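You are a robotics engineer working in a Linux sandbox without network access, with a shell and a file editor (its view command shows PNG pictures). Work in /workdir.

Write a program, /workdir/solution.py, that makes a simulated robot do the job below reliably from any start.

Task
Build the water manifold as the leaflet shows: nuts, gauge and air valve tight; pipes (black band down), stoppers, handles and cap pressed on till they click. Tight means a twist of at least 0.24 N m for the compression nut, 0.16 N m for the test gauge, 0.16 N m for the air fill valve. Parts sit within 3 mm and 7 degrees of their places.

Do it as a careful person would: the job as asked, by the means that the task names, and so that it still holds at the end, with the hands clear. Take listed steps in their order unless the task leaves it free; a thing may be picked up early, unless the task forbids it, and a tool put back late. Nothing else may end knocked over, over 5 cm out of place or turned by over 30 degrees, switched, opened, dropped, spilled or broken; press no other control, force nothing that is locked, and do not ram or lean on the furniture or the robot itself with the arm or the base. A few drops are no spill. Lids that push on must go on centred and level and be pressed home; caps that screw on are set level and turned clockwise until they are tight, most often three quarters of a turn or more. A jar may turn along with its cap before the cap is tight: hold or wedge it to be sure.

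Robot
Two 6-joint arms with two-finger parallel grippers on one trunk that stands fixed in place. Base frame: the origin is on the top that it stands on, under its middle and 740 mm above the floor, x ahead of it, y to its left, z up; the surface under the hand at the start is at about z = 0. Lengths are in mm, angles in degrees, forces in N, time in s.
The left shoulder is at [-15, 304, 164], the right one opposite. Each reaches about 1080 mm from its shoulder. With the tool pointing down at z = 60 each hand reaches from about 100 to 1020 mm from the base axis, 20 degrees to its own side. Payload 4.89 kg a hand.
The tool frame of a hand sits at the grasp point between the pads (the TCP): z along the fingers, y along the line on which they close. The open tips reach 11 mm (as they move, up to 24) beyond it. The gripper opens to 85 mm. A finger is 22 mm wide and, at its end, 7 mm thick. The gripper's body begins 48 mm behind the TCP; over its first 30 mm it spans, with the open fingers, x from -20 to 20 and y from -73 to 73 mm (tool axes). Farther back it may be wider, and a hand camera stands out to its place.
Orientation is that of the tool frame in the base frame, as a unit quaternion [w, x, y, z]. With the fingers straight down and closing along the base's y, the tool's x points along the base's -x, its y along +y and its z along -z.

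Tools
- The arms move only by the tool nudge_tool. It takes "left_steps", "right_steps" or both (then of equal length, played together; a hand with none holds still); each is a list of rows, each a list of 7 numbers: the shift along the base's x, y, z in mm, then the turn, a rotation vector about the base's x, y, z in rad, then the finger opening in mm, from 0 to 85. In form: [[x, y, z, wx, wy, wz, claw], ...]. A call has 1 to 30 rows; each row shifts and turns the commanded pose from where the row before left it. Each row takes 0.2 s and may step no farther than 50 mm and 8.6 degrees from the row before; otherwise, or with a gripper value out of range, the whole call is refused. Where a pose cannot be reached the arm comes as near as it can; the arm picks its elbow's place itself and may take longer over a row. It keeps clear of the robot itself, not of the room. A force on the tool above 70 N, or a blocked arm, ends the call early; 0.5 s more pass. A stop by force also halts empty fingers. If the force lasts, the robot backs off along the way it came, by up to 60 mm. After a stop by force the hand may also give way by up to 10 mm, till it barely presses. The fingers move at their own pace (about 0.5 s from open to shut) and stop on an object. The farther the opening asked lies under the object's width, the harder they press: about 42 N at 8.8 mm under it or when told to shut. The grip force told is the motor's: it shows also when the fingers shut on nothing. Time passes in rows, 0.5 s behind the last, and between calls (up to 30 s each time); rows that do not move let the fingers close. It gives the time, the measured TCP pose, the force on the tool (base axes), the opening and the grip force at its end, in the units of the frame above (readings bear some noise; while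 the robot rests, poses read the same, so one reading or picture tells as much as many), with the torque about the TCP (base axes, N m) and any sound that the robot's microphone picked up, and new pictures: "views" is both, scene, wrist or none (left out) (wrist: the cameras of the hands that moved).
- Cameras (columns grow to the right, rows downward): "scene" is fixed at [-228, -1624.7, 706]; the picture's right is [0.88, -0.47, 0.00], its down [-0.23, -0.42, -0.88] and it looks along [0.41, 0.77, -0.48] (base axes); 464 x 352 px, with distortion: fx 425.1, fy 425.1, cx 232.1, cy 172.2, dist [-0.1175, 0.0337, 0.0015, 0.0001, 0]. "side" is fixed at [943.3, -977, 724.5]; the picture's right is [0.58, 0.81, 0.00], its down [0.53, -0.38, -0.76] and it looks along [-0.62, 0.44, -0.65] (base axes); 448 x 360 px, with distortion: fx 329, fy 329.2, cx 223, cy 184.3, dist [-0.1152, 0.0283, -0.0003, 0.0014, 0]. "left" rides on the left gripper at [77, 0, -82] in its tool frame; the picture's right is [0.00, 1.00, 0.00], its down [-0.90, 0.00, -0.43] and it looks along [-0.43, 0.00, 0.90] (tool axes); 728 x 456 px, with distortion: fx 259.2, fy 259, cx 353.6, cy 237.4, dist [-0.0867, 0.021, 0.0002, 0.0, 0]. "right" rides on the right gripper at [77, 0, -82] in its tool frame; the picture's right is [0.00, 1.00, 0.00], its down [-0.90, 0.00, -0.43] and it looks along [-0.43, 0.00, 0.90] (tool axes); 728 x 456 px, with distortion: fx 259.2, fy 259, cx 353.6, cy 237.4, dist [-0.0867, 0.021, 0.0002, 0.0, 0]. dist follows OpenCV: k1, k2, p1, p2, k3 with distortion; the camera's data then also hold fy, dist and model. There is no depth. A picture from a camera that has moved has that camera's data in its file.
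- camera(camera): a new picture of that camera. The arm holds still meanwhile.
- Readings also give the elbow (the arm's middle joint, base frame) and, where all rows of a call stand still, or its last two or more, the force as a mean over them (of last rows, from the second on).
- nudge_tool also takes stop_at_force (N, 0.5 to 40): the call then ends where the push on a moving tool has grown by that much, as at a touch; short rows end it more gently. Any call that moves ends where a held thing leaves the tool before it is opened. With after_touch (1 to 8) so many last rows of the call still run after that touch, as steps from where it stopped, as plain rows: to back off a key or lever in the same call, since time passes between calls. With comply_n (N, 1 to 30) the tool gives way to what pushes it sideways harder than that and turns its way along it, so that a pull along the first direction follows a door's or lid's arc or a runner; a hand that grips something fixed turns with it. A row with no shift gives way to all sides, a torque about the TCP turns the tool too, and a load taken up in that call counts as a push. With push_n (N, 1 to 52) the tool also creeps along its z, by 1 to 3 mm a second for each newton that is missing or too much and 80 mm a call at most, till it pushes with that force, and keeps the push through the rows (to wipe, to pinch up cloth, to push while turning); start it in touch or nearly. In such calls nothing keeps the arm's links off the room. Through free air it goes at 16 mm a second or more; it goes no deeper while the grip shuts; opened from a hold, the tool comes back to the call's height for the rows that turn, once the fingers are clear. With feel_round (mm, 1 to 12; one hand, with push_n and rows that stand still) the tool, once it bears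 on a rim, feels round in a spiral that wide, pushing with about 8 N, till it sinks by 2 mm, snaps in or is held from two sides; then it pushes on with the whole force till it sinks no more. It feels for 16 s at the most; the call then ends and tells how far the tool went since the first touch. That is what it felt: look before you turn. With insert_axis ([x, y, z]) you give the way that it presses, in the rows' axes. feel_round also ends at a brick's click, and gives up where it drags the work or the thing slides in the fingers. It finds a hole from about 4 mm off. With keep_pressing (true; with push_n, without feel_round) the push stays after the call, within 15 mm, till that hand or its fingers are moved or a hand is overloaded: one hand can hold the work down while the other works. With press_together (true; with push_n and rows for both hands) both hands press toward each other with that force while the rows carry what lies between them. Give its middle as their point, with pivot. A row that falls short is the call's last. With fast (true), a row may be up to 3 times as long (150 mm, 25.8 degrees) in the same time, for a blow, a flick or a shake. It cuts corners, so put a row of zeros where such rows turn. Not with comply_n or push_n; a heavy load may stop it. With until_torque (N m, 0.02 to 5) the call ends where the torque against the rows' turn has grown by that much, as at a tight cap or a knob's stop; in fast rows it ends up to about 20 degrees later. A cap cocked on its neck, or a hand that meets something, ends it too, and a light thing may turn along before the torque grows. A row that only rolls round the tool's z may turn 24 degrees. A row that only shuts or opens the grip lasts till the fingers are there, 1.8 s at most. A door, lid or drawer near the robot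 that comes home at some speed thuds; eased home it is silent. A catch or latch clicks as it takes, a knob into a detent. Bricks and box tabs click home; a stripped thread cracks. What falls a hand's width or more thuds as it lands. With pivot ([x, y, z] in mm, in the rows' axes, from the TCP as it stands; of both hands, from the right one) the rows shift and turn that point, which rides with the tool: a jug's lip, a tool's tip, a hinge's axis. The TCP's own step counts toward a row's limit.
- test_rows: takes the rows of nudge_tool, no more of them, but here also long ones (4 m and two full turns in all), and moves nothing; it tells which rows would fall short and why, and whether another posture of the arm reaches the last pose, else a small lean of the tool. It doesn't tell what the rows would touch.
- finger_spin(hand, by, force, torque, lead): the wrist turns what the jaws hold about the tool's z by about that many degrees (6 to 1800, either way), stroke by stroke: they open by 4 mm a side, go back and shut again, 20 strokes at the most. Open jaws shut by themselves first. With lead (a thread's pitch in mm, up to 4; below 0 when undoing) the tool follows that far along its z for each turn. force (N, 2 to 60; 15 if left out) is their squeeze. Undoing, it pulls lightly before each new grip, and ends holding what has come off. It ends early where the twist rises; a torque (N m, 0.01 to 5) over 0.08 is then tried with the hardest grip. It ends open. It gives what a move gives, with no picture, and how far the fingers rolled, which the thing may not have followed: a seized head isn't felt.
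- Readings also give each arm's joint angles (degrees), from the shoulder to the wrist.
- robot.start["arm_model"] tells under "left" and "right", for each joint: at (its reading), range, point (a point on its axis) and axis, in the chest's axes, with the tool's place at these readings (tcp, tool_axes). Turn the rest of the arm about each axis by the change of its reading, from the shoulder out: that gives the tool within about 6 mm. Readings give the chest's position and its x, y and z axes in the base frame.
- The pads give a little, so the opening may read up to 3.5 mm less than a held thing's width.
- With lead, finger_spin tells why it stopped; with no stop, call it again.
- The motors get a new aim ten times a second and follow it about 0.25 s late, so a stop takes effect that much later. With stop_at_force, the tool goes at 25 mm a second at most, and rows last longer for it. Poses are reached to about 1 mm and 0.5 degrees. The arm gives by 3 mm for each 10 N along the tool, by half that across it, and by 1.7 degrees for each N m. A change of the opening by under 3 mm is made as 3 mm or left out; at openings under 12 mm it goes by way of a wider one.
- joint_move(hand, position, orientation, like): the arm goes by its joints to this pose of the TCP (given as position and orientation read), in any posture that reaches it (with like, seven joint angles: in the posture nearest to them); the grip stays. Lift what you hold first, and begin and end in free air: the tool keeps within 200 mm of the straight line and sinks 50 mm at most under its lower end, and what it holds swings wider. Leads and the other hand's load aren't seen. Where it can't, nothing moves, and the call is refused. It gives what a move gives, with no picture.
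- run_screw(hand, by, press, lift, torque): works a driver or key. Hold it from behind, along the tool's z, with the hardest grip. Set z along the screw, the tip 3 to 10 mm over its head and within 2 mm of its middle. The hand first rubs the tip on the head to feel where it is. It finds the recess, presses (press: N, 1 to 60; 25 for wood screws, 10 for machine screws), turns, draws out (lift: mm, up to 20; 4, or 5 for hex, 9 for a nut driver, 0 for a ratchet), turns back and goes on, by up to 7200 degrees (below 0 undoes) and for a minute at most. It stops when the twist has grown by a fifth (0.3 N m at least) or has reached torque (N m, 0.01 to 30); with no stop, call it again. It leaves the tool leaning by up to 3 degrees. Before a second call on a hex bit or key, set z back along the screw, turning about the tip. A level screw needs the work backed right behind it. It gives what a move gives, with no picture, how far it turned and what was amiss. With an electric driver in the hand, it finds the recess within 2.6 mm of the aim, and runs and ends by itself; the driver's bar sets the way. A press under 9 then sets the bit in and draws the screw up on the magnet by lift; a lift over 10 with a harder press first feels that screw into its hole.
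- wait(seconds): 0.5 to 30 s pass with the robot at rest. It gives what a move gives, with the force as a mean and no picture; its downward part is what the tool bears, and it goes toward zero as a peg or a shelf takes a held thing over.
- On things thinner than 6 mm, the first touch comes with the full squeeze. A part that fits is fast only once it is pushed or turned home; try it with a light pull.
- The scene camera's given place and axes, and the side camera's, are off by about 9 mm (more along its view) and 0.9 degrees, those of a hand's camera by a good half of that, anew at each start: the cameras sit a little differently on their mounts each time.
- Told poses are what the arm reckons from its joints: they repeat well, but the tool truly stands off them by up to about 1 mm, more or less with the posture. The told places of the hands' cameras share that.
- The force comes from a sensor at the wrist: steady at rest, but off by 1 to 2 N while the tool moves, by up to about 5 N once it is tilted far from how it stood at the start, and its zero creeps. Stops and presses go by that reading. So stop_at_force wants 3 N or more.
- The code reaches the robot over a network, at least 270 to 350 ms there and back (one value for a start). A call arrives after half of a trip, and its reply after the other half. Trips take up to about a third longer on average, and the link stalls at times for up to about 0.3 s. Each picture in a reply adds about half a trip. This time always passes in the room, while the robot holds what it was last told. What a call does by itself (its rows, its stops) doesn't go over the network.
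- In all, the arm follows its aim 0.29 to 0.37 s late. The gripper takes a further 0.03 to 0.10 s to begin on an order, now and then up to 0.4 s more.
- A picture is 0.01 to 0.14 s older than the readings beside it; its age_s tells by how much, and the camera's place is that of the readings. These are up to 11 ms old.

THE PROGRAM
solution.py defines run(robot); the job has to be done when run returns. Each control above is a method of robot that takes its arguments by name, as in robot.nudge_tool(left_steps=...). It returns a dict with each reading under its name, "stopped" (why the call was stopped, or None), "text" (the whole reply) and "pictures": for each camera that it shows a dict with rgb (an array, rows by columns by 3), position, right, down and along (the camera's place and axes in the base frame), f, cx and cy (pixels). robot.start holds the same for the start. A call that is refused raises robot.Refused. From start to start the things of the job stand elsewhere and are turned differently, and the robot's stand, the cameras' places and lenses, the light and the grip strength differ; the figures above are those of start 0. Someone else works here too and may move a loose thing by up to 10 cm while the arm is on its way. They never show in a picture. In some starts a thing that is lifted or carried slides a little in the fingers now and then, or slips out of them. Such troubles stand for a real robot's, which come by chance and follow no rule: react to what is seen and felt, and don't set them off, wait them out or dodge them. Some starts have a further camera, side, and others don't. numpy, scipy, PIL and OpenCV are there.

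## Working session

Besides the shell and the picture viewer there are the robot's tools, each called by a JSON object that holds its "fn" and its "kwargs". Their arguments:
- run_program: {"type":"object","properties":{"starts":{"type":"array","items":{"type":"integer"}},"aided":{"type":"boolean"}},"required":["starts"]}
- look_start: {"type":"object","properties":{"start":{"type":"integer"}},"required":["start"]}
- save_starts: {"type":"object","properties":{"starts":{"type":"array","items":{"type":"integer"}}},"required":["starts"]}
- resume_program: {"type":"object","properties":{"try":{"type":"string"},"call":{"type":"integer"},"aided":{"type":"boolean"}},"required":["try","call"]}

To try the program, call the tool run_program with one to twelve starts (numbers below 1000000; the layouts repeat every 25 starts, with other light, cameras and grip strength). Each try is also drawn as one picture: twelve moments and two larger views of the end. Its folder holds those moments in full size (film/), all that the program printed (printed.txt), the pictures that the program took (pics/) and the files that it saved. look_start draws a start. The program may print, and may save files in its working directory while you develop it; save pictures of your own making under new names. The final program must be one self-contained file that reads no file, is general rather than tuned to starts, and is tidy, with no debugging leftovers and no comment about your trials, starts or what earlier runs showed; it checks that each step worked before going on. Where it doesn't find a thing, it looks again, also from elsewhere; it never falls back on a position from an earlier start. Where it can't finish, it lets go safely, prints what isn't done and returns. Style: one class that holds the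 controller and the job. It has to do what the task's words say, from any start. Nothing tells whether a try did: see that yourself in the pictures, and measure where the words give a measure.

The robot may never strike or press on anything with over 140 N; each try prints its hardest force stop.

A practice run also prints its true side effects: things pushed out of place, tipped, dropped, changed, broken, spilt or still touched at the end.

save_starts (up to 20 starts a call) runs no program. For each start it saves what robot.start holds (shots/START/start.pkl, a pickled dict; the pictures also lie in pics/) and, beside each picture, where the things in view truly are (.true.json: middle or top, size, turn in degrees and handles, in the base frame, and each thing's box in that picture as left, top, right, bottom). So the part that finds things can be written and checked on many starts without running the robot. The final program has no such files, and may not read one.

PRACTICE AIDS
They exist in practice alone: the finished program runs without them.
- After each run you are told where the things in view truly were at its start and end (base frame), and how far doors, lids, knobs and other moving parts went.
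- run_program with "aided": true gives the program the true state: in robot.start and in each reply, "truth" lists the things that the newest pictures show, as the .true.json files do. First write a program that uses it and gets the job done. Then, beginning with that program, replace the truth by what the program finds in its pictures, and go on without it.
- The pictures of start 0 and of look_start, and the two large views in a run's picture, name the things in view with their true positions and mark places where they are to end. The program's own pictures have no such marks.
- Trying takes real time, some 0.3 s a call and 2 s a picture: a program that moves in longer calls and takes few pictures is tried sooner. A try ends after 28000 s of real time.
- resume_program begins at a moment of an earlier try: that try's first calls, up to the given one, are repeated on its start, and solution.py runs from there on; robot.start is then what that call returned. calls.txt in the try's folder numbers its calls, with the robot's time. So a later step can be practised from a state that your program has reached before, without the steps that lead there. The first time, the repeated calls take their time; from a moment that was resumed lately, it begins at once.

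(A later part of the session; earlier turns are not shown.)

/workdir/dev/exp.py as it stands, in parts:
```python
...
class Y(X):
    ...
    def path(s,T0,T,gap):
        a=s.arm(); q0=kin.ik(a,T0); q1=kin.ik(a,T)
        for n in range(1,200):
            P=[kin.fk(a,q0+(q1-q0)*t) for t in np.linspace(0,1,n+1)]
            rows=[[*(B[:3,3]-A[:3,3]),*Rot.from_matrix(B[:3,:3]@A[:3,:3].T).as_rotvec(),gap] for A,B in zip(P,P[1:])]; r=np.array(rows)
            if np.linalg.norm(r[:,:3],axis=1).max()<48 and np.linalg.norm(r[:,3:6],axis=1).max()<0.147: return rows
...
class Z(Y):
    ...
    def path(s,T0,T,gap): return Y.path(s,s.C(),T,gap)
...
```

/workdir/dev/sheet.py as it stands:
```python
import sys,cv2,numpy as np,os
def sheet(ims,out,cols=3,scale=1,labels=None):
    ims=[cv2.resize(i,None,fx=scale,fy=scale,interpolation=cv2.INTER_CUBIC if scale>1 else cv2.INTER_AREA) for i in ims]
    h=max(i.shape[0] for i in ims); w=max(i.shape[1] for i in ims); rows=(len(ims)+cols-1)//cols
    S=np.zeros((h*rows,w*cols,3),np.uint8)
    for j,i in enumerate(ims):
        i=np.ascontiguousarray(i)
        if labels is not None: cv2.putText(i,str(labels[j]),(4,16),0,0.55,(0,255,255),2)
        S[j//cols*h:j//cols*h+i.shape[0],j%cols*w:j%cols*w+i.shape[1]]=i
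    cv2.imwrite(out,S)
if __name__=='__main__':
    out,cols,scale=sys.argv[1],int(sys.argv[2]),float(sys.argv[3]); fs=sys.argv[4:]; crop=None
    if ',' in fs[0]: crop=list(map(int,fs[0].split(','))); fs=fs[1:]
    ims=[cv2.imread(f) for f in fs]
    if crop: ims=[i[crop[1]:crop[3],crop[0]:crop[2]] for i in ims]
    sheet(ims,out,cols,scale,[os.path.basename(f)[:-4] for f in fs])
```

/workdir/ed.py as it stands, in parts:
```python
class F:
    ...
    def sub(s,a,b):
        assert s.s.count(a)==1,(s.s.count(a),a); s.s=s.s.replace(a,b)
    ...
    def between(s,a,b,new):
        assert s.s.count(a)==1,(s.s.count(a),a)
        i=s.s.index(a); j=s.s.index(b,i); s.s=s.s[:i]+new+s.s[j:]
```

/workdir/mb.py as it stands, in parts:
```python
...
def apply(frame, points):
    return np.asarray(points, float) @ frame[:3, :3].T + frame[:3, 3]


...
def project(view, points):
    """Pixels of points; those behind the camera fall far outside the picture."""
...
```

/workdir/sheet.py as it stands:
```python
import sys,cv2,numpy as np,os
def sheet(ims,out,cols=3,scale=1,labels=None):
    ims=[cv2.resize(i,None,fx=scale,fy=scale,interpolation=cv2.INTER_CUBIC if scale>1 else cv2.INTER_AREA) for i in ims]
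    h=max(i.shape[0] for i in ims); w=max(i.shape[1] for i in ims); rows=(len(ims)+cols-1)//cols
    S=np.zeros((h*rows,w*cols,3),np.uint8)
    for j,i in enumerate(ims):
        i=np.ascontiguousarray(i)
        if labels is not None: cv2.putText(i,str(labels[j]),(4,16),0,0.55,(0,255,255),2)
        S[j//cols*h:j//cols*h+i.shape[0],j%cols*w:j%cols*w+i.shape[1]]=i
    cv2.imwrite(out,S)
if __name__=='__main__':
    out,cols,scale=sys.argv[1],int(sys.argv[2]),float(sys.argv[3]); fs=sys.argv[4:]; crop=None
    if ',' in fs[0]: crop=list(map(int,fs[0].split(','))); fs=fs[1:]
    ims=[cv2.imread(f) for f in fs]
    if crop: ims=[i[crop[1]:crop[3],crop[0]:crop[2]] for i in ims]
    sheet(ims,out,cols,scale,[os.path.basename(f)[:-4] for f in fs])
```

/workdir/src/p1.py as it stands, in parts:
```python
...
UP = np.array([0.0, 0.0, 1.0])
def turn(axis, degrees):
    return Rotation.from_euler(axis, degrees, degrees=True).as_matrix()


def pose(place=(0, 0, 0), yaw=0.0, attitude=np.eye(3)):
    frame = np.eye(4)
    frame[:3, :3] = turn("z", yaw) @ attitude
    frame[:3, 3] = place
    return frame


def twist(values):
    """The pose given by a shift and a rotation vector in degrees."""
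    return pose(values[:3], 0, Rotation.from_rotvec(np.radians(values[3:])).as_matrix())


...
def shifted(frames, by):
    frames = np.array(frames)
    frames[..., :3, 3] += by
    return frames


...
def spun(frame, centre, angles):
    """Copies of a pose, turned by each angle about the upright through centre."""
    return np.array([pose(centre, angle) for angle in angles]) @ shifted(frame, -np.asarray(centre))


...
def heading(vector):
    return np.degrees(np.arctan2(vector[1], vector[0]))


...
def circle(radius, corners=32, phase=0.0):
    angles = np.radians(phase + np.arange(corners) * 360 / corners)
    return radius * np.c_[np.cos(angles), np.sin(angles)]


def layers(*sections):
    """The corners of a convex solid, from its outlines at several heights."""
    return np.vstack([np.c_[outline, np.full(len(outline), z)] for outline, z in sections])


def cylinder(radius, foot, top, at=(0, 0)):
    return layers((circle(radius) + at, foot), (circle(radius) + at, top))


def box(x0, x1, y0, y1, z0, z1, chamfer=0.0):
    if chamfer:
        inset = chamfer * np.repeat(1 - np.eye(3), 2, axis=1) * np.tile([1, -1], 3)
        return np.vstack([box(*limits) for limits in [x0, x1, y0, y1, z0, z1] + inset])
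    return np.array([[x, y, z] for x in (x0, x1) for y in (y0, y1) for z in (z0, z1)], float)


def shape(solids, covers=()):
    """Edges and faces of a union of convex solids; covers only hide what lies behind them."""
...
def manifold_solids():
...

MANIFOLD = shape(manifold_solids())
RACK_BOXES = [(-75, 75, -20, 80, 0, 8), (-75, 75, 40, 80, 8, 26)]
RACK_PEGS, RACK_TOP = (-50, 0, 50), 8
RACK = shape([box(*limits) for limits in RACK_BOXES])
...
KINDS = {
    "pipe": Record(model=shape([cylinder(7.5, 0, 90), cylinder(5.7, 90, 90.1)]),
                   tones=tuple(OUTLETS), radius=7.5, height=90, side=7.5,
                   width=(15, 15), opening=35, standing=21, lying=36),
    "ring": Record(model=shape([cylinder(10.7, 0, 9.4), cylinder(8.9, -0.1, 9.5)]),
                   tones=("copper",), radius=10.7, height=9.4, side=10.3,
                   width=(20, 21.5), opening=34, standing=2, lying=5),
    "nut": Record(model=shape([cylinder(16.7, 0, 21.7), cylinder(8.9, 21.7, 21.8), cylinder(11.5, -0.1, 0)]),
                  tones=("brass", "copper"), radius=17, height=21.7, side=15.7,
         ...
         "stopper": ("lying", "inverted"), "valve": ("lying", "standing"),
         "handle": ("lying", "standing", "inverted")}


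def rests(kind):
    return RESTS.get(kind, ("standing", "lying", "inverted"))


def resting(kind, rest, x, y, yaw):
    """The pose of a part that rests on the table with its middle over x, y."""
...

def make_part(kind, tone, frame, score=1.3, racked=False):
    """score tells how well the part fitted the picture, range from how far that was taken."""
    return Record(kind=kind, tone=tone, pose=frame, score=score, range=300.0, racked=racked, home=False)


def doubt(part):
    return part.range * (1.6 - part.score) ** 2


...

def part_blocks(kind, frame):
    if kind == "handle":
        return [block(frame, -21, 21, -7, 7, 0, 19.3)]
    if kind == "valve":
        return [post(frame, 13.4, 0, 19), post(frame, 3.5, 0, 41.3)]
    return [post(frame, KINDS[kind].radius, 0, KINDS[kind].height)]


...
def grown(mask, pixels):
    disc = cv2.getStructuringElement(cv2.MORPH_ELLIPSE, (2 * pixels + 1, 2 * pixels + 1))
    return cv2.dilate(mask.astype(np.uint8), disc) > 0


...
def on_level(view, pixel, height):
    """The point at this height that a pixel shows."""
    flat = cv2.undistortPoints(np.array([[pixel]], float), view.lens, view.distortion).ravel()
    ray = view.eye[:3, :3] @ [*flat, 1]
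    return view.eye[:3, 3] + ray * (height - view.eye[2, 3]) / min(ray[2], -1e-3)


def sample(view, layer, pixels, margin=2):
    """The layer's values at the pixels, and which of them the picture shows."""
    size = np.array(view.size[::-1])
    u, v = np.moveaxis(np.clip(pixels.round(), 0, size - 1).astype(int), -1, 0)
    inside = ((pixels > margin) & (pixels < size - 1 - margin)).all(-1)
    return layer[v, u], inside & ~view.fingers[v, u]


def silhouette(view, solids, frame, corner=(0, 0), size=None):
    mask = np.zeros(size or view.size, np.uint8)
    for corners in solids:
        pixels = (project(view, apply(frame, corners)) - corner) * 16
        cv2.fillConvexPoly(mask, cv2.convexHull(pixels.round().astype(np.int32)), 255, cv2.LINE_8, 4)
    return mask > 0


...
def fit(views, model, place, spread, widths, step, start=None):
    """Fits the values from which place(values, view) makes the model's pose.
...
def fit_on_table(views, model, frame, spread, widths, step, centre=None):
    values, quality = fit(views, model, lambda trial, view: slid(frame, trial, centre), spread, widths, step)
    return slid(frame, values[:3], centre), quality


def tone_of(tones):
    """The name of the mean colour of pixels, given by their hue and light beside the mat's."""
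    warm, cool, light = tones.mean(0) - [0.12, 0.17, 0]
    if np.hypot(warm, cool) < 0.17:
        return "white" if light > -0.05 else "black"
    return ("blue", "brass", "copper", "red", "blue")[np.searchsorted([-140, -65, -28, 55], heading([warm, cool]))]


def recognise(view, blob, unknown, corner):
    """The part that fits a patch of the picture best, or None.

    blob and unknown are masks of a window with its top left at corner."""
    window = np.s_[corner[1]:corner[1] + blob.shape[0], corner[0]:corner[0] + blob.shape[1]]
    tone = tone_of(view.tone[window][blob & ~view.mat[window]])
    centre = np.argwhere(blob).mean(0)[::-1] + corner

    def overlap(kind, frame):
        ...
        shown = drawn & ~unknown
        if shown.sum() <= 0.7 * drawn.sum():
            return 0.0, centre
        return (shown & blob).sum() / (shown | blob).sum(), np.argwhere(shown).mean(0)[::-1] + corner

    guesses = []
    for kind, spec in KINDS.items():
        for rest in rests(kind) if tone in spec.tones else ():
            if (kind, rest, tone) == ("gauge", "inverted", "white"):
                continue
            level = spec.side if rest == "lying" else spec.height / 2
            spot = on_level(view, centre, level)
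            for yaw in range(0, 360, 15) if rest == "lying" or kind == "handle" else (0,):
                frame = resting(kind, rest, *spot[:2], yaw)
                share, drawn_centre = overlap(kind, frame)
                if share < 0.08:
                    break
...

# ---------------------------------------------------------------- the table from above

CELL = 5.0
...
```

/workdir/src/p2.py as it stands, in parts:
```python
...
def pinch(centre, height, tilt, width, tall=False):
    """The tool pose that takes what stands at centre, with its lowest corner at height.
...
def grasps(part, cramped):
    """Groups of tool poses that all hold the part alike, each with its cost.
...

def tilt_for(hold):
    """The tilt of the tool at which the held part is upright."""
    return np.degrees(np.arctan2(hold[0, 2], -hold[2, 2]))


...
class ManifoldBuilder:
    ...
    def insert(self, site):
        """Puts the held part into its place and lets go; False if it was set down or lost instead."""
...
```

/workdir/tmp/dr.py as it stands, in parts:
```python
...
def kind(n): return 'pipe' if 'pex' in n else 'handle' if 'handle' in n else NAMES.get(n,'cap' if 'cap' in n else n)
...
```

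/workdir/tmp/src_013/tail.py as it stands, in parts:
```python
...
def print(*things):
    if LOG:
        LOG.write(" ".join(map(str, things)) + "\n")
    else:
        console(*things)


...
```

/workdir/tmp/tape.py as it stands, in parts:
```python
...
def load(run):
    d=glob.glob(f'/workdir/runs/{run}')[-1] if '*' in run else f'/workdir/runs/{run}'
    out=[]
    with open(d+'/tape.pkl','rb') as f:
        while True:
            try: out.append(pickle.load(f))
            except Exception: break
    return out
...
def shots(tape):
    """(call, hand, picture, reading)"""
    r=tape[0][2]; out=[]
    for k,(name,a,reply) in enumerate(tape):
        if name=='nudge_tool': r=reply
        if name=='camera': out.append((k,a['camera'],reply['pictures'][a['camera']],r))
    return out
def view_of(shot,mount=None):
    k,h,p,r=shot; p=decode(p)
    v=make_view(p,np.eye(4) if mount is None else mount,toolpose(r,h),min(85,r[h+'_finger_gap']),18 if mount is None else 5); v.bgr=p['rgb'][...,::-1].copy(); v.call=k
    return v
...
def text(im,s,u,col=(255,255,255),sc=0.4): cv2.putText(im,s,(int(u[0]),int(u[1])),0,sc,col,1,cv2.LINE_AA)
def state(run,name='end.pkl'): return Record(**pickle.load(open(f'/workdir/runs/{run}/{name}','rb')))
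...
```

View /workdir/tmp/a.png

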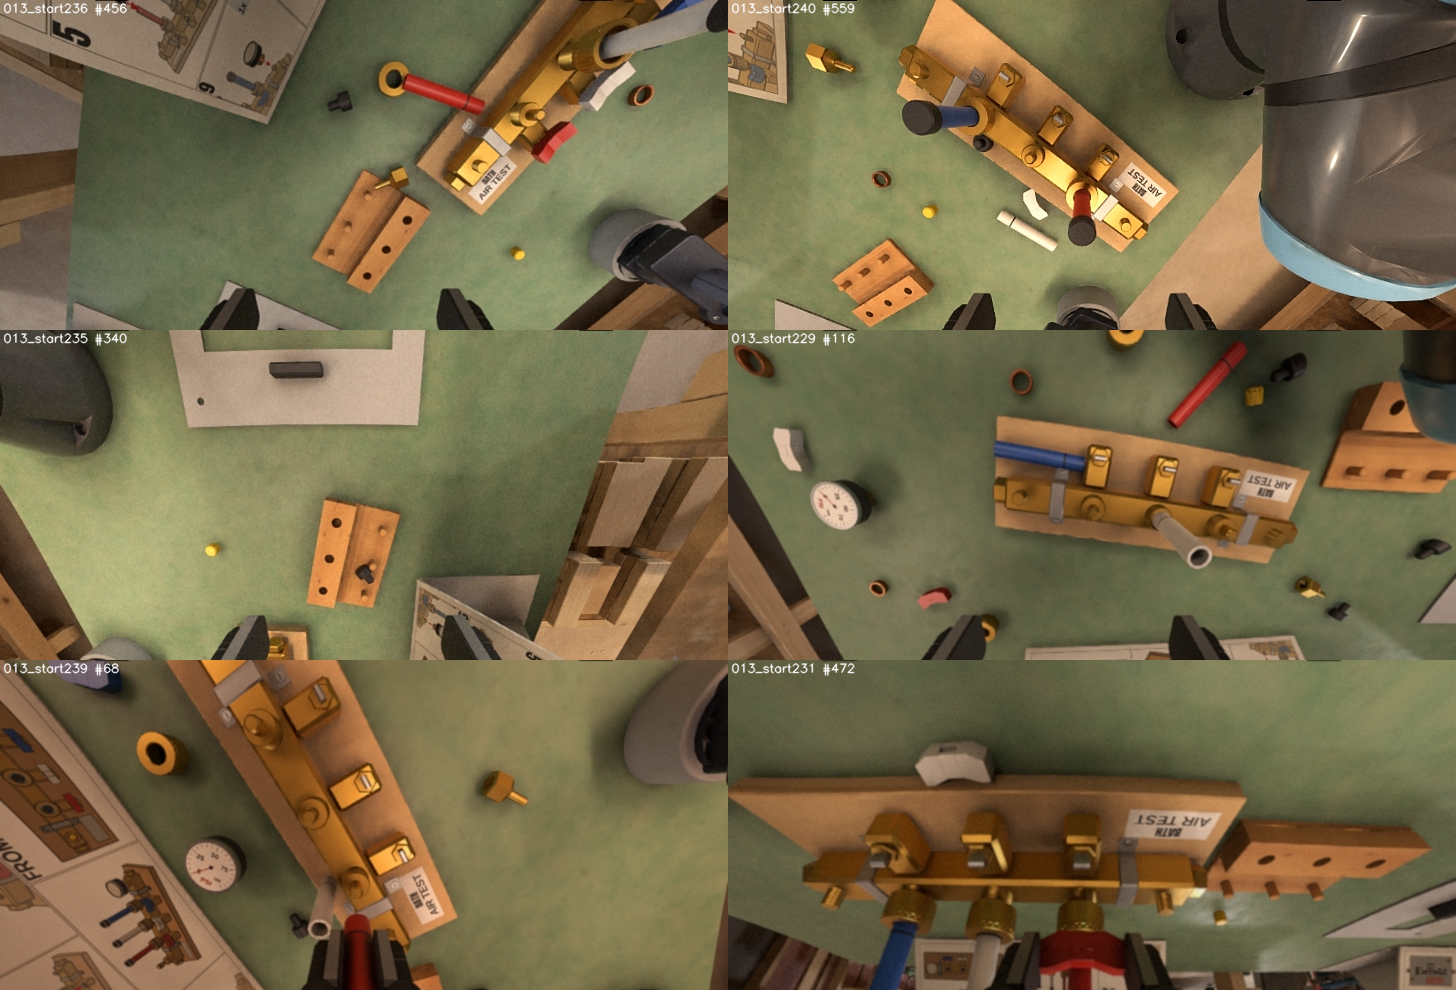

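```bash
cd /workdir/tmp; export OMP_NUM_THREADS=1; cat > lab.py <<'E'
from tape import *
ims=[]
for run,k in (('229',116),('240',559),('236',456)):
    run='013_start'+run; T=load(run); S=state(run); s=[s for s in shots(T) if s[0]==k][0]
    v=view_of(s,[a for a in S.arms if a.name==s[1]][0].mount)
    X,Y=np.meshgrid(np.arange(-190,190,0.3),np.arange(-70,70,0.3))
    px=project(v,apply(S.manifold,np.stack([X,Y,0*X+18.2],-1)))
    im=cv2.remap(v.bgr,px.astype(np.float32),None,cv2.INTER_LINEAR)
    for x in range(-180,181,20): cv2.line(im,(int((x+190)/.3),0),(int((x+190)/.3),12),(255,255,255)); text(im,str(x),((x+190)/.3,24))
    for y in range(-60,61,20): cv2.line(im,(0,int((y+70)/.3)),(12,int((y+70)/.3)),(255,255,255)); text(im,str(y),(14,(y+70)/.3))
    ims.append(im)
cv2.imwrite('a.png',cv2.resize(np.vstack(ims),None,fx=0.8,fy=0.8))
E
python3 lab.py; cat lp.py; python3 - <<'E'
import pickle,numpy as np
t=pickle.load(open('tones.pkl','rb')); print(type(t), list(t)[:12] if isinstance(t,dict) else t[:3])
E
```

```text
from tape import *
import mb
for run,k,c in (('239',95,[450,121,7]),('240',58,[151,-95,7]),('229',55,[195,-444,7]),('240',68,[151,-95,7])):
    run='013_start'+run; T=load(run); S=state(run); s=next(s for s in shots(T) if s[0]==k); arm=[a for a in S.arms if a.name==s[1]][0]
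    v=view_of(s,arm.mount); c=np.array(c,float)
    n,lab,st,cen=cv2.connectedComponentsWithStats((~v.mat&~v.fingers).astype(np.uint8)); px=project(v,c).astype(int); l=lab[px[1],px[0]]
    blob=lab==l; print(run,k,st[l],tone_of(v.tone[blob]),v.tone[blob].mean(0))
    P=find_parts(v,v.fingers,c)
    print([(p.kind,p.tone,rest_of(p.pose),middle(p).round(),round(p.score,2)) for p in P if norm(middle(p)-c)<40])
    best=[]
    for yaw in range(0,360,15):
        d=silhouette(v,KINDS['pipe'].model.solids,resting('pipe','lying',*c[:2],yaw)); best.append(round((d&blob).sum()/(d|blob).sum(),2))
    print(best)
<class 'list'> [('stopper', 'runs/006_start0/shots.pkl', np.float64(502.53091733044556), array([[ 0.05758452,  0.02718258, -0.5167985 ],
       [ 0.06665397, -0.00716877, -0.6857023 ],
       [ 0.06190658, -0.02092123, -0.6771431 ],
       [ 0.0701592 ,  0.02479839, -0.54740286],
       [ 0.09208369,  0.02466893, -0.7325983 ],
       [ 0.10928941,  0.0440979 , -0.85679865],
       [ 0.12141681,  0.06125665, -0.9046006 ],
       [ 0.10711884,  0.04932213, -0.8299742 ],
       [ 0.07878757,  0.04317427, -0.5933461 ],
       [ 0.0699966 ,  0.00722361, -0.5803075 ],
       [ 0.10397029,  0.02899837, -0.84040594],
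       [ 0.13456273,  0.09092045, -0.88543415],
       [ 0.1522634 ,  0.14031816, -0.8471708 ],
       [ 0.15939832,  0.16723871, -0.78839016],
       [ 0.142627  ,  0.15014267, -0.7053938 ],
       [ 0.11259913,  0.10704088, -0.5788202 ],
       [ 0.08149505,  0.01998091, -0.67422247],
       [ 0.121135  ,  0.08318734, -0.8464289 ],
       [ 0.14793897,  0.1624608 , -0.75154305],
       [ 0.16566968,  0.19692326, -0.6600256 ],
       [ 0.1710236 ,  0.20780087, -0.5966697 ],
       [ 0.15585637,  0.19549656, -0.5310254 ],
       [ 0.13331914,  0.1624856 , -0.46948624],
       [ 0.09718013,  0.11218262, -0.37356567],
       [ 0.09966397,  0.0660491 , -0.6764512 ],
       [ 0.14157176,  0.13038015, -0.76995707],
       [ 0.15734315,  0.1974268 , -0.5945244 ],
       [ 0.16525483,  0.21938848, -0.4785881 ],
       [ 0.1681397 ,  0.22394419, -0.43350267],
       [ 0.1590712 ,  0.21551561, -0.40838718],
       [ 0.14289021,  0.19453049, -0.40392637],
       [ 0.11695981,  0.14271402, -0.41019964],
       [ 0.08099294,  0.08016443, -0.46306133],
       [ 0.12018514,  0.08886814, -0.74060345],
       [ 0.15375018,  0.15747309, -0.7304182 ],
       [ 0.1580193 ,  0.21470213, -0.50718117],
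       [ 0.15699029,  0.22876024, -0.37373018],
       [ 0.16072917,  0.2325511 , -0.35635948],
       [ 0.16092324,  0.22756052, -0.39170456],
       [ 0.15421224,  0.21449757, -0.44829893],
       [ 0.13622928,  0.17301798, -0.5115824 ],
       [ 0.09752011,  0.11257219, -0.42470598],
       [ 0.08488774,  0.06971169, -0.51874065],
       [ 0.10781932,  0.09437037, -0.6679077 ],
       [ 0.13906598,  0.1364317 , -0.7530627 ],
       [ 0.15608811,  0.1774702 , -0.69915533],
       [ 0.15261197,  0.2117505 , -0.52875423],
       [ 0.14655423,  0.22456455, -0.40343904],
       [ 0.15072417,  0.22875643, -0.4102521 ],
       [ 0.15201879,  0.2237463 , -0.4835391 ],
       [ 0.14550996,  0.21620512, -0.5596771 ],
       [ 0.12924075,  0.18998957, -0.61829805],
       [ 0.09670758,  0.13412523, -0.54689884],
       [ 0.08606839,  0.04935789, -0.5056057 ],
       [ 0.09959579,  0.07237053, -0.6078954 ],
       [ 0.12208343,  0.12796593, -0.6613269 ],
       [ 0.1418612 ,  0.17809248, -0.6643963 ],
       [ 0.15392423,  0.20341253, -0.67026424],
       [ 0.15511966,  0.19716406, -0.69580793],
       [ 0.14403129,  0.19878721, -0.6472497 ],
       [ 0.13547206,  0.21518373, -0.54593754],
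       [ 0.135813  ,  0.22727251, -0.53765345],
       [ 0.13059449,  0.22789049, -0.5894036 ],
       [ 0.11704135,  0.22821712, -0.6308303 ],
       [ 0.1007874 ,  0.21834183, -0.6551795 ],
       [ 0.07628942,  0.16622782, -0.6069274 ],
       [ 0.10433269,  0.06168461, -0.6002989 ],
       [ 0.1224606 ,  0.11943913, -0.6133361 ],
       [ 0.13267684,  0.16441107, -0.6010399 ],
       [ 0.13977933,  0.2015233 , -0.59326553],
       [ 0.14819598,  0.22470379, -0.6080723 ],
       [ 0.14437127,  0.22677803, -0.66669273],
       [ 0.14018655,  0.2118082 , -0.75764084],
       [ 0.1332581 ,  0.20667934, -0.782629  ],
       [ 0.12482858,  0.22407055, -0.69038486],
       [ 0.11453986,  0.24351072, -0.6170778 ],
       [ 0.10121274,  0.25330305, -0.6116719 ],
       [ 0.08674455,  0.25708866, -0.6266742 ],
       [ 0.07521892,  0.24714375, -0.65479946],
       [ 0.06035256,  0.194026  , -0.6543021 ],
       [ 0.04126048,  0.11265039, -0.4637699 ],
       [ 0.09256387,  0.04379034, -0.54614544],
       [ 0.12269044,  0.12811661, -0.60247564],
       [ 0.13669896,  0.19056559, -0.5445013 ],
       [ 0.1423738 ,  0.21605444, -0.5542283 ],
       [ 0.13819957,  0.22411728, -0.6096201 ],
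       [ 0.13584733,  0.22601604, -0.6829767 ],
       [ 0.12701535,  0.22431946, -0.7700596 ],
       [ 0.12343526,  0.213871  , -0.85713434],
       [ 0.12010217,  0.21345663, -0.8883157 ],
       [ 0.1066916 ,  0.23800564, -0.77842855],
       [ 0.0925405 ,  0.2671399 , -0.64890957],
       [ 0.07647061,  0.27637434, -0.6158843 ],
       [ 0.06400323,  0.26755333, -0.64628506],
       [ 0.05898976,  0.23947191, -0.71793747],
       [ 0.05289435,  0.17376757, -0.7545943 ],
       [ 0.03931308,  0.0928421 , -0.5620003 ],
       [ 0.08551717,  0.0636735 , -0.5256381 ],
       [ 0.11672282,  0.14658117, -0.6019621 ],
       [ 0.13416886,  0.20905161, -0.5875964 ],
       [ 0.14179873,  0.22821617, -0.6493025 ],
       [ 0.12900758,  0.22443295, -0.72781897],
       [ 0.11244082,  0.21373367, -0.78161573],
       [ 0.09909701,  0.21109986, -0.83125734],
       [ 0.0923512 ,  0.19656968, -0.88838005],
       [ 0.0892508 ,  0.18635345, -0.933331  ],
       [ 0.07834458,  0.21125817, -0.8540411 ],
       [ 0.0681808 ,  0.24515915, -0.73216677],
       [ 0.05969405,  0.25497293, -0.7132592 ],
       [ 0.05844092,  0.23324156, -0.75967836],
       [ 0.05892968,  0.18116522, -0.8231039 ],
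       [ 0.05515981,  0.11132479, -0.8045416 ],
       [ 0.04333997,  0.06651211, -0.5501652 ],
       [ 0.07032847,  0.06000042, -0.4725256 ],
       [ 0.10141921,  0.10720491, -0.6754408 ],
       [ 0.11461329,  0.1710949 , -0.71768093],
       [ 0.11253619,  0.19781971, -0.7470131 ],
       [ 0.09568954,  0.19665289, -0.77827406],
       [ 0.08174062,  0.17804432, -0.7953415 ],
       [ 0.06938243,  0.16532683, -0.78570175],
       [ 0.06577659,  0.15343523, -0.7961354 ],
       [ 0.06587768,  0.1397326 , -0.86677265],
       [ 0.06159949,  0.1420722 , -0.90201616],
       [ 0.05253768,  0.16815686, -0.8540931 ],
       [ 0.04992175,  0.17892408, -0.83257437],
       [ 0.05422425,  0.1563921 , -0.812901  ],
       [ 0.05429959,  0.11309147, -0.75045013],
       [ 0.04878545,  0.07730103, -0.61171865],
       [ 0.07196641,  0.06629848, -0.6400652 ],
       [ 0.07799363,  0.10893059, -0.71403027],
       [ 0.06940722,  0.13738155, -0.6792011 ],
       [ 0.0576818 ,  0.13880348, -0.6503658 ],
       [ 0.05512357,  0.1271863 , -0.64025736],
       [ 0.04833388,  0.11887217, -0.60356903],
       [ 0.04888415,  0.11274338, -0.59854937],
       [ 0.0499084 ,  0.09676647, -0.6626005 ],
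       [ 0.04689336,  0.08330154, -0.7476444 ],
       [ 0.03927255,  0.0862956 , -0.7726655 ],
       [ 0.04196429,  0.09942389, -0.7282691 ],
       [ 0.05128455,  0.10314465, -0.6234689 ],
       [ 0.05067086,  0.09201479, -0.48524427],
       [ 0.05202031,  0.08805561, -0.47389126],
       [ 0.05114341,  0.10827923, -0.4353814 ]], dtype=float32)), ('stopper', 'runs/006_start0/shots.pkl', np.float64(552.2622678345527), array([[ 0.06788754,  0.01732349, -0.48849916],
       [ 0.08789897,  0.03600311, -0.5920067 ],
       [ 0.09513736,  0.05484891, -0.62001085],
       [ 0.09553361,  0.07101011, -0.6741419 ],
       [ 0.08376241,  0.06927705, -0.76163626],
       [ 0.0655539 ,  0.03240037, -0.8636191 ],
       [ 0.05130839,  0.03315878, -0.80511427],
       [ 0.03618145,  0.05919194, -0.5864365 ],
       [ 0.11761737,  0.05295753, -0.66119576],
       [ 0.13966823,  0.09643126, -0.70314217],
       [ 0.14830351,  0.13799262, -0.68065715],
       [ 0.14534879,  0.16541648, -0.71360993],
       [ 0.13918662,  0.16201258, -0.8418727 ],
       [ 0.126014  ,  0.10862446, -1.0191805 ],
       [ 0.1058116 ,  0.08021593, -1.004818  ],
       [ 0.0865097 ,  0.08290219, -0.83628917],
       [ 0.07289004,  0.08552718, -0.6279614 ],
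       [ 0.07029176,  0.09330869, -0.4850688 ],
       [ 0.07038617,  0.09883595, -0.45103073],
       [ 0.06441665,  0.08383846, -0.47537756],
       [ 0.09427238,  0.07193089, -0.45837784],
       [ 0.13183856,  0.11768103, -0.59571457],
       [ 0.15149045,  0.16414237, -0.58745813],
       [ 0.16396642,  0.20764852, -0.5648923 ],
       [ 0.15963435,  0.22615099, -0.60216   ],
       [ 0.15524626,  0.20957589, -0.7614105 ],
       [ 0.15255928,  0.16506338, -0.9515159 ],
       [ 0.1344688 ,  0.15993571, -0.8834708 ],
       [ 0.12307334,  0.15968347, -0.7654214 ],
       [ 0.12649274,  0.15340185, -0.6634464 ],
       [ 0.13160872,  0.15743351, -0.5769434 ],
       [ 0.12745881,  0.16180348, -0.5393467 ],
       [ 0.11196256,  0.14934587, -0.55761576],
       [ 0.08866143,  0.10283327, -0.6360936 ],
       [ 0.05332041,  0.04435945, -0.6363318 ],
       [ 0.10315633,  0.10338974, -0.42963982],
       [ 0.13801265,  0.16044903, -0.5159006 ],
       [ 0.15904689,  0.2016511 , -0.5107937 ],
       [ 0.16780257,  0.22885704, -0.49276447],
       [ 0.15952086,  0.23579311, -0.5321903 ],
       [ 0.15782142,  0.21115446, -0.7019491 ],
       [ 0.15390062,  0.17901015, -0.8448076 ],
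       [ 0.13419771,  0.20776486, -0.6894977 ],
       [ 0.13432574,  0.2176528 , -0.5759516 ],
       [ 0.14454103,  0.21031833, -0.52880096],
       [ 0.14541602,  0.20294547, -0.49615526],
       [ 0.13975692,  0.20225811, -0.4787774 ],
       [ 0.12809491,  0.19997859, -0.49601126],
       [ 0.1056788 ,  0.16504097, -0.594574  ],
       [ 0.06622505,  0.07903934, -0.69750094],
       [ 0.02208924,  0.01803041, -0.55144024],
       [ 0.10282207,  0.1100378 , -0.41225195],
       [ 0.14095235,  0.17559719, -0.48128605],
       [ 0.16020608,  0.2208662 , -0.47611284],
       [ 0.16328835,  0.24022341, -0.4540906 ],
       [ 0.15308595,  0.24041939, -0.4861536 ],
       [ 0.15058875,  0.21962929, -0.65243053],
       [ 0.14710855,  0.20319486, -0.7858193 ],
       [ 0.13584399,  0.23417687, -0.6326418 ],
       [ 0.13734126,  0.23665929, -0.5314374 ],
       [ 0.14299464,  0.22958875, -0.5059228 ],
       [ 0.14592004,  0.21751285, -0.49793386],
       [ 0.13692975,  0.20493817, -0.49257565],
       [ 0.12050223,  0.1971829 , -0.5024533 ],
       [ 0.09699416,  0.16823244, -0.56220675],
       [ 0.0617063 ,  0.08216333, -0.6552353 ],
       [ 0.02015281,  0.00722027, -0.5459323 ],
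       [ 0.09020877,  0.09490299, -0.37736082],
       [ 0.13332725,  0.1710825 , -0.45900106],
       [ 0.15331674,  0.22273302, -0.44446802],
       [ 0.15225482,  0.23945475, -0.41963816],
       [ 0.14365554,  0.24198246, -0.44224834],
       [ 0.14039922,  0.23471284, -0.58912754],
       [ 0.14666843,  0.22494078, -0.7779193 ],
       [ 0.14255261,  0.24094367, -0.7465472 ],
       [ 0.13856483,  0.22737336, -0.6778383 ],
       [ 0.13810778,  0.21223545, -0.6555617 ],
       [ 0.13852525,  0.19490457, -0.63725615],
       [ 0.12117553,  0.16572905, -0.6092248 ],
       [ 0.09587264,  0.14417386, -0.57937527],
       [ 0.07444167,  0.11976051, -0.5571141 ],
       [ 0.0462029 ,  0.06794977, -0.53552675],
       [ 0.11041951,  0.13880968, -0.46738005],
       [ 0.1362474 ,  0.19879007, -0.46969128],
       [ 0.14093423,  0.22779036, -0.4508543 ],
       [ 0.13785005,  0.24062252, -0.4717636 ],
       [ 0.13582826,  0.24575567, -0.57896805],
       [ 0.14229083,  0.23469663, -0.772789  ],
       [ 0.14362168,  0.21947551, -0.91463184],
       [ 0.13840127,  0.18855476, -0.91912556],
       [ 0.1196034 ,  0.15582585, -0.8290422 ],
       [ 0.09790373,  0.13358307, -0.6779492 ],
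       [ 0.0701077 ,  0.10562658, -0.5369148 ],
       [ 0.07776046,  0.0800519 , -0.4834199 ],
       [ 0.11442494,  0.14317226, -0.58546877],
       [ 0.12902665,  0.19704294, -0.60699797],
       [ 0.12476993,  0.21928573, -0.6211481 ],
       [ 0.11986756,  0.22941113, -0.6600237 ],
       [ 0.12425804,  0.22179985, -0.7814591 ],
       [ 0.12536311,  0.17328525, -0.9896867 ],
       [ 0.12287426,  0.10715294, -1.054543  ],
       [ 0.08724284,  0.08258057, -0.8265245 ],
       [ 0.05497527,  0.09589887, -0.50382566],
       [ 0.0726459 ,  0.06784821, -0.6203389 ],
       [ 0.09297252,  0.11729288, -0.74083185],
       [ 0.08902287,  0.13887954, -0.7535968 ],
       [ 0.08506417,  0.14823437, -0.7331195 ],
       [ 0.0824244 ,  0.14231944, -0.7594485 ],
       [ 0.07539511,  0.0886786 , -0.86404014],
       [ 0.06962824,  0.03121471, -0.866941  ],
       [ 0.05259919,  0.03937984, -0.62058496],
       [ 0.0366466 ,  0.04939127, -0.5704398 ],
       [ 0.03754592,  0.06060076, -0.5912552 ],
       [ 0.03828216,  0.06839466, -0.5518961 ],
       [ 0.03547692,  0.06651855, -0.5203028 ]], dtype=float32)), ('stopper', 'runs/006_start0/shots.pkl', np.float64(578.5706830969624), array([[ 0.04217982, -0.00941992, -0.6294708 ],
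       [ 0.08952641,  0.10486841, -0.53707695],
       [ 0.09733796,  0.09505868, -0.6688967 ],
       [ 0.06734061,  0.03791356, -0.7085562 ],
       [ 0.08701396,  0.08398962, -0.4581709 ],
       [ 0.1186645 ,  0.14618826, -0.49793863],
       [ 0.13350797,  0.1707139 , -0.56954575],
       [ 0.1220758 ,  0.13107371, -0.7004857 ],
       [ 0.07901216,  0.06499505, -0.724308  ],
       [ 0.03597188,  0.05545402, -0.5384135 ],
       [ 0.10763621,  0.12257576, -0.47950935],
       [ 0.12641406,  0.17530298, -0.5121641 ],
       [ 0.1268208 ,  0.1872201 , -0.5945511 ],
       [ 0.10509419,  0.13801265, -0.7361016 ],
       [ 0.07461429,  0.08641458, -0.76107454],
       [ 0.05838895,  0.08209324, -0.62800837],
       [ 0.04830813,  0.07185602, -0.55163336],
       [ 0.02969432,  0.02207398, -0.5751767 ],
       [ 0.10519385,  0.13441086, -0.4826622 ],
       [ 0.11945176,  0.17775583, -0.53092813],
       [ 0.11836934,  0.17824769, -0.6245055 ],
       [ 0.11741185,  0.1580503 , -0.7267566 ],
       [ 0.11503363,  0.14013076, -0.75643086],
       [ 0.10745025,  0.12035179, -0.78817296],
       [ 0.08746433,  0.05593753, -0.8817446 ],
       [ 0.05870867, -0.01623368, -0.8959999 ],
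       [ 0.02192044, -0.01441407, -0.68194675],
       [ 0.07813859,  0.10010433, -0.38852167],
       [ 0.11688161,  0.15390825, -0.49781847],
       [ 0.13165116,  0.19125605, -0.5193639 ],
       [ 0.13814187,  0.20220709, -0.5454292 ],
       [ 0.1425879 ,  0.19061995, -0.62181425],
       [ 0.14235592,  0.1780169 , -0.747308  ],
       [ 0.13530493,  0.13836479, -0.90781355],
       [ 0.1142323 ,  0.06008744, -1.0365822 ],
       [ 0.06775498, -0.00557709, -0.97276354],
       [ 0.02180171, -0.00210905, -0.6885047 ],
       [ 0.11300015,  0.13801956, -0.4555583 ],
       [ 0.14135861,  0.19551659, -0.4495778 ],
       [ 0.14804006,  0.22291851, -0.39981985],
       [ 0.14990306,  0.22295809, -0.44456053],
       [ 0.15344882,  0.21512032, -0.58205175],
       [ 0.15428066,  0.1921413 , -0.76818585],
       [ 0.141114  ,  0.14142251, -0.9492688 ],
       [ 0.1065526 ,  0.05989361, -1.0441022 ],
       [ 0.04454565, -0.02703738, -0.9280813 ],
       [ 0.00458121, -0.02310538, -0.61510134],
       [ 0.12234759,  0.13594198, -0.4510994 ],
       [ 0.15112233,  0.19984865, -0.44468355],
       [ 0.1483047 ,  0.22385406, -0.36073494],
       [ 0.14775968,  0.23302889, -0.34684992],
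       [ 0.1520493 ,  0.23003387, -0.4426775 ],
       [ 0.15333915,  0.20865703, -0.616961  ],
       [ 0.14195824,  0.1726017 , -0.8021114 ],
       [ 0.10784817,  0.09330034, -0.93186426],
       [ 0.0524416 , -0.010885  , -0.91345835],
       [ 0.01734471, -0.02625442, -0.65396786],
       [ 0.13583636,  0.13653564, -0.50173855],
       [ 0.15527177,  0.19312763, -0.48328638],
       [ 0.14956975,  0.21108913, -0.40215445],
       [ 0.15030503,  0.22727585, -0.3390355 ],
       [ 0.14809537,  0.22860765, -0.36586857],
       [ 0.14062333,  0.20155096, -0.4984002 ],
       [ 0.12712884,  0.15523338, -0.6700821 ],
       [ 0.08806062,  0.07809925, -0.75235295],
       [ 0.04201245,  0.01688313, -0.66946316],
       [ 0.13080049,  0.12027717, -0.54280853],
       [ 0.15258813,  0.17855215, -0.527421  ],
       [ 0.15246797,  0.20106125, -0.46743584],
       [ 0.1534164 ,  0.21549511, -0.4024129 ],
       [ 0.14791608,  0.21215296, -0.38393354],
       [ 0.12933612,  0.17435217, -0.4506545 ],
       [ 0.10436797,  0.11276317, -0.5440664 ],
       [ 0.06550813,  0.06482744, -0.5178518 ],
       [ 0.10316014,  0.08495188, -0.4849081 ],
       [ 0.13370013,  0.13936377, -0.549006  ],
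       [ 0.13800454,  0.17084837, -0.51834154],
       [ 0.13783622,  0.1710248 , -0.47959995],
       [ 0.13372254,  0.15642357, -0.44455576],
       [ 0.10831809,  0.11894512, -0.41944313],
       [ 0.10604215,  0.07963443, -0.49645853],
       [ 0.11606383,  0.0986619 , -0.5308814 ],
       [ 0.11188579,  0.09659672, -0.47987556],
       [ 0.10432887,  0.0930953 , -0.3878541 ]], dtype=float32))]
```

View /workdir/tmp/a.png

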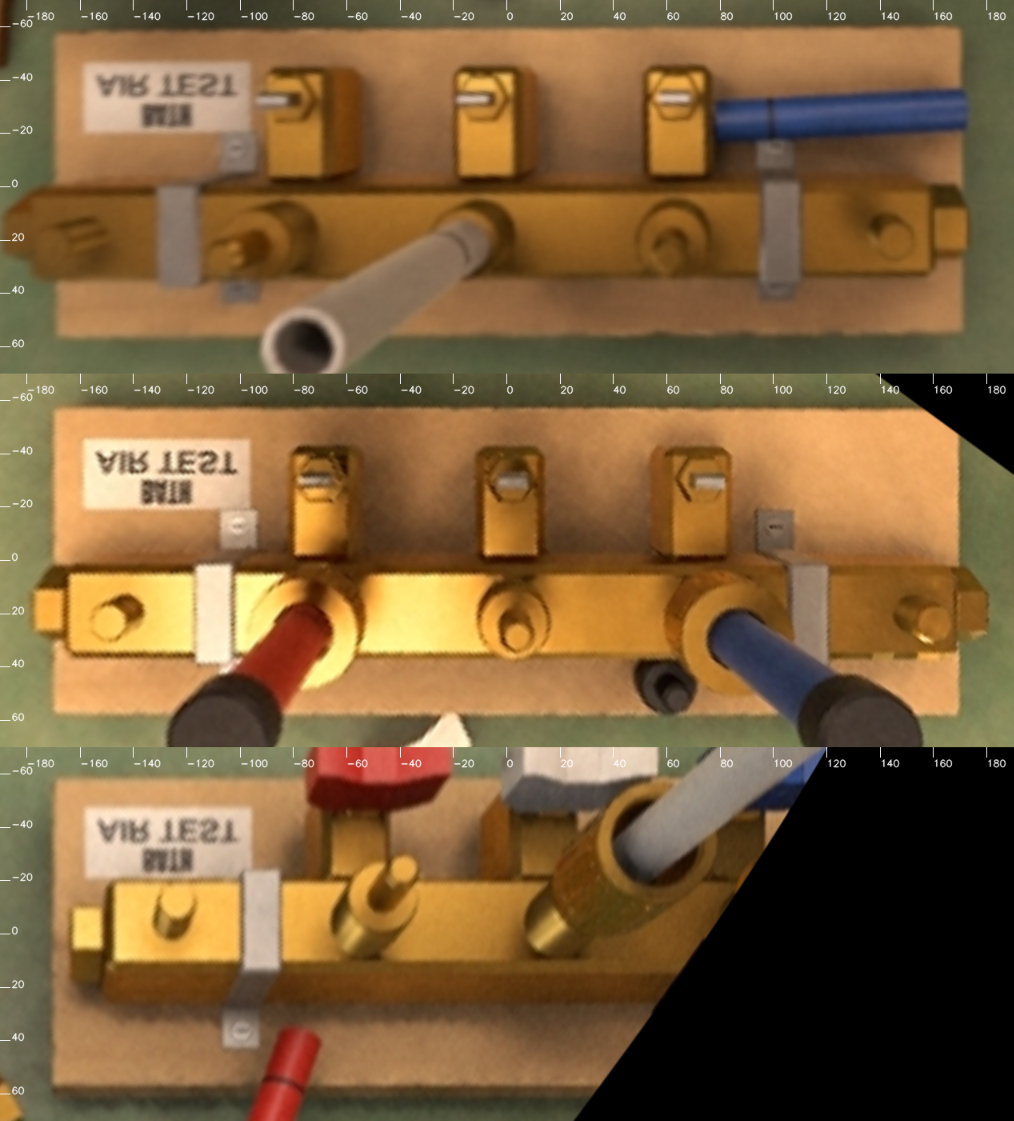

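```bash
cd /workdir; cat > tmp/e3.py <<'E'
import sys; sys.path.insert(0,'/workdir')
from ed import F
with F('p1.py') as f:
    f.sub("cylinder(8.9, 21.7, 21.8), cylinder(11.5, -0.1, 0)]),","cylinder(8.9, 21.7, 21.8)]),")
    f.sub("""MANIFOLD = shape(manifold_solids())
""","""MANIFOLD = shape(manifold_solids())
LABEL_AND_PLUGS = [box(-161, -95, -48, -19, 18, 19), box(-165, 165, 2, 23, 24, 45)]
""")
    f.sub('''"handle": ("lying", "standing", "inverted")}
''','''"handle": ("lying", "standing", "inverted")}
ENDS_ALIKE = ("pipe", "ring", "nut", "cap")
''')
    f.sub('''def rests(kind):
''','''def rests(kind):
    """The ways in which a kind of part rests, the usual one first."""
''')
    f.between("def make_part(","def doubt(",'''def upended(kind, frame):
    return frame @ pose(KINDS[kind].height * UP, 0, turn("y", 180))


def make_part(kind, tone, frame, score=1.3, racked=False):
    """score tells how well the part fitted the picture, range from how far that was taken.

    A part is sure once it is known how it lies, and examined if pictures from several sides tell that.
    A stray leans on something, lies on something, or is otherwise out of reach of the usual grasps."""
    return Record(kind=kind, tone=tone, pose=frame, score=score, range=300.0,
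                  racked=racked, sure=racked, examined=False, stray=False, home=False)


def revise(part, found):
    """Takes over a better sighting; a part whose ends look alike stays the way round that it was."""
    agreement = part.pose[:3, 2] @ found.pose[:3, 2] * (part.kind == found.kind)
    if found.kind in ENDS_ALIKE and agreement < -0.7:
        found.pose, agreement = upended(found.kind, found.pose), -agreement
    vars(part).update(vars(found), sure=part.sure and agreement > 0.7)


''')
    f.sub('''def part_blocks(kind, frame):''','''def corners_of(kind, frame):
    return apply(frame, np.vstack(KINDS[kind].model.solids))


def part_blocks(kind, frame):''')
    f.between("def tone_of(tones):","def recognise(",'''def tone_names(tones):
    """The names of the colours of pixels, given by their hue and light beside the mat's."""
    warm, cool, light = np.moveaxis(tones - [0.12, 0.17, 0], -1, 0)
    sector = np.searchsorted([-140, -65, -28, 55], heading([warm, cool]))
    return np.where(np.hypot(warm, cool) < 0.17, np.where(light > -0.05, "white", "black"),
                    np.array(["blue", "brass", "copper", "red", "blue"])[sector])


def tone_of(tones):
    return str(tone_names(tones.mean(0)))


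''')
    f.sub('''            if (kind, rest, tone) == ("gauge", "inverted", "white"):''',
          '''            if rest == "inverted" and (kind in ENDS_ALIKE or (kind, tone) == ("gauge", "white")):''')
    f.sub('''# ---------------------------------------------------------------- the table from above
''','''# ---------------------------------------------------------------- parts in any pose

def colour_clues(view, tones, hidden):
    """1 where a picture shows one of the tones outside the hidden area, -1 on mat and wood, else 0."""
    if {"white", "black"} & set(tones):
        tones = ("white", "black")
    wood = np.min([norm(view.tone[..., :2] - hue, axis=2) for hue in ([0.33, -0.08], [0.43, -0.18])], 0) < 0.11
    ground = view.mat | wood
    coloured = binary_opening(np.isin(tone_names(view.tone), tones) & ~ground & ~hidden, np.ones((3, 3)))
    return (coloured - 1.0 * ground).astype(np.float32)


def coloured_patches(view, clues, kind):
    """Places of the patches of its colour that could be a part of this kind."""
    count, labels, stats, centres = cv2.connectedComponentsWithStats((clues > 0).astype(np.uint8))
    bulk, places = 2 * KINDS[kind].radius * KINDS[kind].height, []
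    for label in range(1, count):
        place = on_level(view, centres[label], 20)
        distance = norm(place - view.eye[:3, 3])
        area = stats[label, cv2.CC_STAT_AREA] * (distance / view.lens[0, 0]) ** 2
        if distance < 520 and 0.2 * bulk < area < 2 * bulk + 2500:
            places.append(place)
    return places


def covering_poses(views, clues, kind, place, chance):
    """Poses near a place in which a part lies on its colour in all pictures, found by a random climb."""
    centre = KINDS[kind].height / 2 * UP
    skin = np.vstack(KINDS[kind].model.skins)
    skin = 0.9 * (chance.permutation(skin)[:90] - centre)
    layers_seen = [cv2.GaussianBlur(layer, (0, 0), 1.5) for layer in clues]

    def merit(points):
        samples = [sample(view, layer, project(view, points)) for view, layer in zip(views, layers_seen)]
        return np.mean([values * seen for values, seen in samples], 0) - (points[..., 2] < -1)

    def merits(places, turns):
        return merit(places[..., None, :] + skin @ np.swapaxes(turns, -1, -2)).mean(-1)

    places = place * [1, 1, 0] + chance.uniform([-55, -55, 3], [55, 55, 90], (100000, 3))
    places = chance.choice(places[np.argsort(-merit(places))[:int(KINDS[kind].height * 6)]], 2500)
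    turns = Rotation.random(len(places), chance).as_matrix()
    best = np.argsort(-merits(places, turns))[:32]
    places, turns = places[best], turns[best]
    for spread in np.geomspace(1, 0.06, 16):
        steps = chance.normal(0, spread, (32, 20, 6)) * np.linspace(0, 1, 20)[:, None] ** 0.5
        places = places[:, None] + steps[..., :3] * (3 + KINDS[kind].height / 12)
        turns = Rotation.from_rotvec(0.5 * steps[..., 3:].reshape(-1, 3)).as_matrix().reshape(32, 20, 3, 3) @ turns[:, None]
        scores = merits(places, turns)
        best = np.arange(32), scores.argmax(1)
        places, turns, scores = places[best], turns[best], scores[best]
    return [pose(places[k] - turns[k] @ centre, 0, turns[k]) for k in np.argsort(-scores)]


def locate(views, clues, kind, place, chance):
    """The part of this kind that the pictures show near a place, resting on the mat or not; or None."""
    spec, centre = KINDS[kind], pose(KINDS[kind].height / 2 * UP)

    def cover(frame):
        gain = area = 0
        for view, layer in zip(views, clues):
            drawn = silhouette(view, spec.model.solids, frame)
            gain += layer[drawn & ~view.fingers].sum() - (layer[grown(drawn, 3) & ~drawn] > 0).sum()
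            area += (drawn & ~view.fingers).sum()
        return gain / max(area, 100)

    tried, fits, widths = [], [(0.0, None)], (4, 3, 2, 1.5, 1.2)
    for guess in covering_poses(views, clues, kind, place, chance):
        axis = guess[:3, 2]
        if len(tried) == 5 or any(max(axis @ other, -axis @ other * (kind in ENDS_ALIKE)) > 0.9 for other in tried):
            continue
        tried.append(axis)
        middle_frame = guess @ centre
        values, quality = fit(views, spec.model, lambda trial, _: middle_frame @ twist(trial) @ inv(centre),
                              (2, 2, 2, 8, 8, 8), widths, 1.2)
        options = [(True, middle_frame @ twist(values) @ inv(centre), quality)]
        for rest in rests(kind) if middle_frame[2, 3] < max(spec.side, spec.height / 2) + 6 else ():
            yaw = heading(axis) + 90 if rest == "lying" else heading(guess[:, 0])
            frame = resting(kind, rest, *middle_frame[:2, 3], yaw)
            options.append((False, *fit_on_table(views, spec.model, frame, (3, 3, 15), widths, 1.2, middle_frame[:3, 3])))
        for stray, frame, quality in options:
            share = cover(frame)
            if share > 0.3 and quality > 0.25:
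                part = make_part(kind, None, frame, 0.7 * share + 0.7 * quality)
                part.stray = stray
                fits.append((part.score - 0.07 * stray, part))
    return max(fits, key=lambda found: found[0])[1]


def upside_down(views, part):
    """Whether the foot is at the other end of a pipe, told by its band, or of a nut or cap, by their bore."""
    def shade(outline, z):
        pixels = project(view, apply(frame, layers((outline, z))))
        return np.median(cv2.remap(view.image, pixels[None].astype(np.float32), None, cv2.INTER_LINEAR).mean(2))

    evidence = 0.0
    for view in views:
        for sign, frame in ((1, part.pose), (-1, upended(part.kind, part.pose))):
            eye = apply(inv(frame), view.eye[:3, 3])
            facing = -eye[2] / norm(eye)
            if part.kind == "pipe":
                flank = circle(7.5)[circle(1) @ eye[:2] > 0.6 * norm(eye[:2])]
                shades = np.array([shade(flank, z) for z in np.arange(12, 27, 0.5)])
                evidence += sign * (np.minimum(shades[:-10], shades[10:]) - shades[5:-5]).max()
            elif facing > 0.25:
                rim, bore = (14.8, 11) if part.kind == "nut" else (5.5, 1.5)
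                evidence += sign * facing * (shade(circle(rim), 0) - shade(circle(bore), 0) - 0.17)
    return evidence < 0


# ---------------------------------------------------------------- the table from above
''')
E
python3 tmp/e3.py; cat > tmp/e4.py <<'E'
import sys; sys.path.insert(0,'/workdir')
from ed import F
with F('p2.py') as f:
    f.sub('''def tilt_for(hold):''','''def rough_grasps(part):
    """Grasps across the narrow ways of a part in any pose; they only serve to move it."""
    spec, corners, yaws = KINDS[part.kind], corners_of(part.kind, part.pose), np.arange(0, 360, 10)
    widths = np.ptp(corners[:, :2] @ circle(1, 36, 90).T, axis=0)
    narrow = (widths < np.minimum(np.roll(widths, 1), np.roll(widths, -1)) + 0.2) & (widths < 62)
    groups = []
    for width in np.unique(np.ceil(widths[narrow] / 2) * 2):
        across = yaws[narrow & (np.ceil(widths / 2) * 2 == width)]
        for along in (0, 22, -22, 40) if part.kind == "pipe" else (0,):
            for tilt, aside, rise in product((2, 22, -22, 45, -45), (0, 7, -7), (0, 4, 8)):
                centre = apply(part.pose, (spec.lying + along) * UP)
                height = max(corners[:, 2].min() + 1.8, centre[2] - 10) + rise
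                level = np.ptp(corners @ circle(1, 36, 90)[across[0] // 10].tolist() + [0]) if False else 0
                tools = spun(shifted(pinch(centre, height, tilt, width), [aside, 0, 0]), centre, across)
                groups.append(Record(tools=tools, width=(5, width), opening=round(width + 6),
                                     cost=abs(tilt) / 18 + abs(aside) / 4 + rise / 3 + abs(along) / 25))
    return groups


def tilt_for(hold):''')
E
echo
```

```text
(no output)
```

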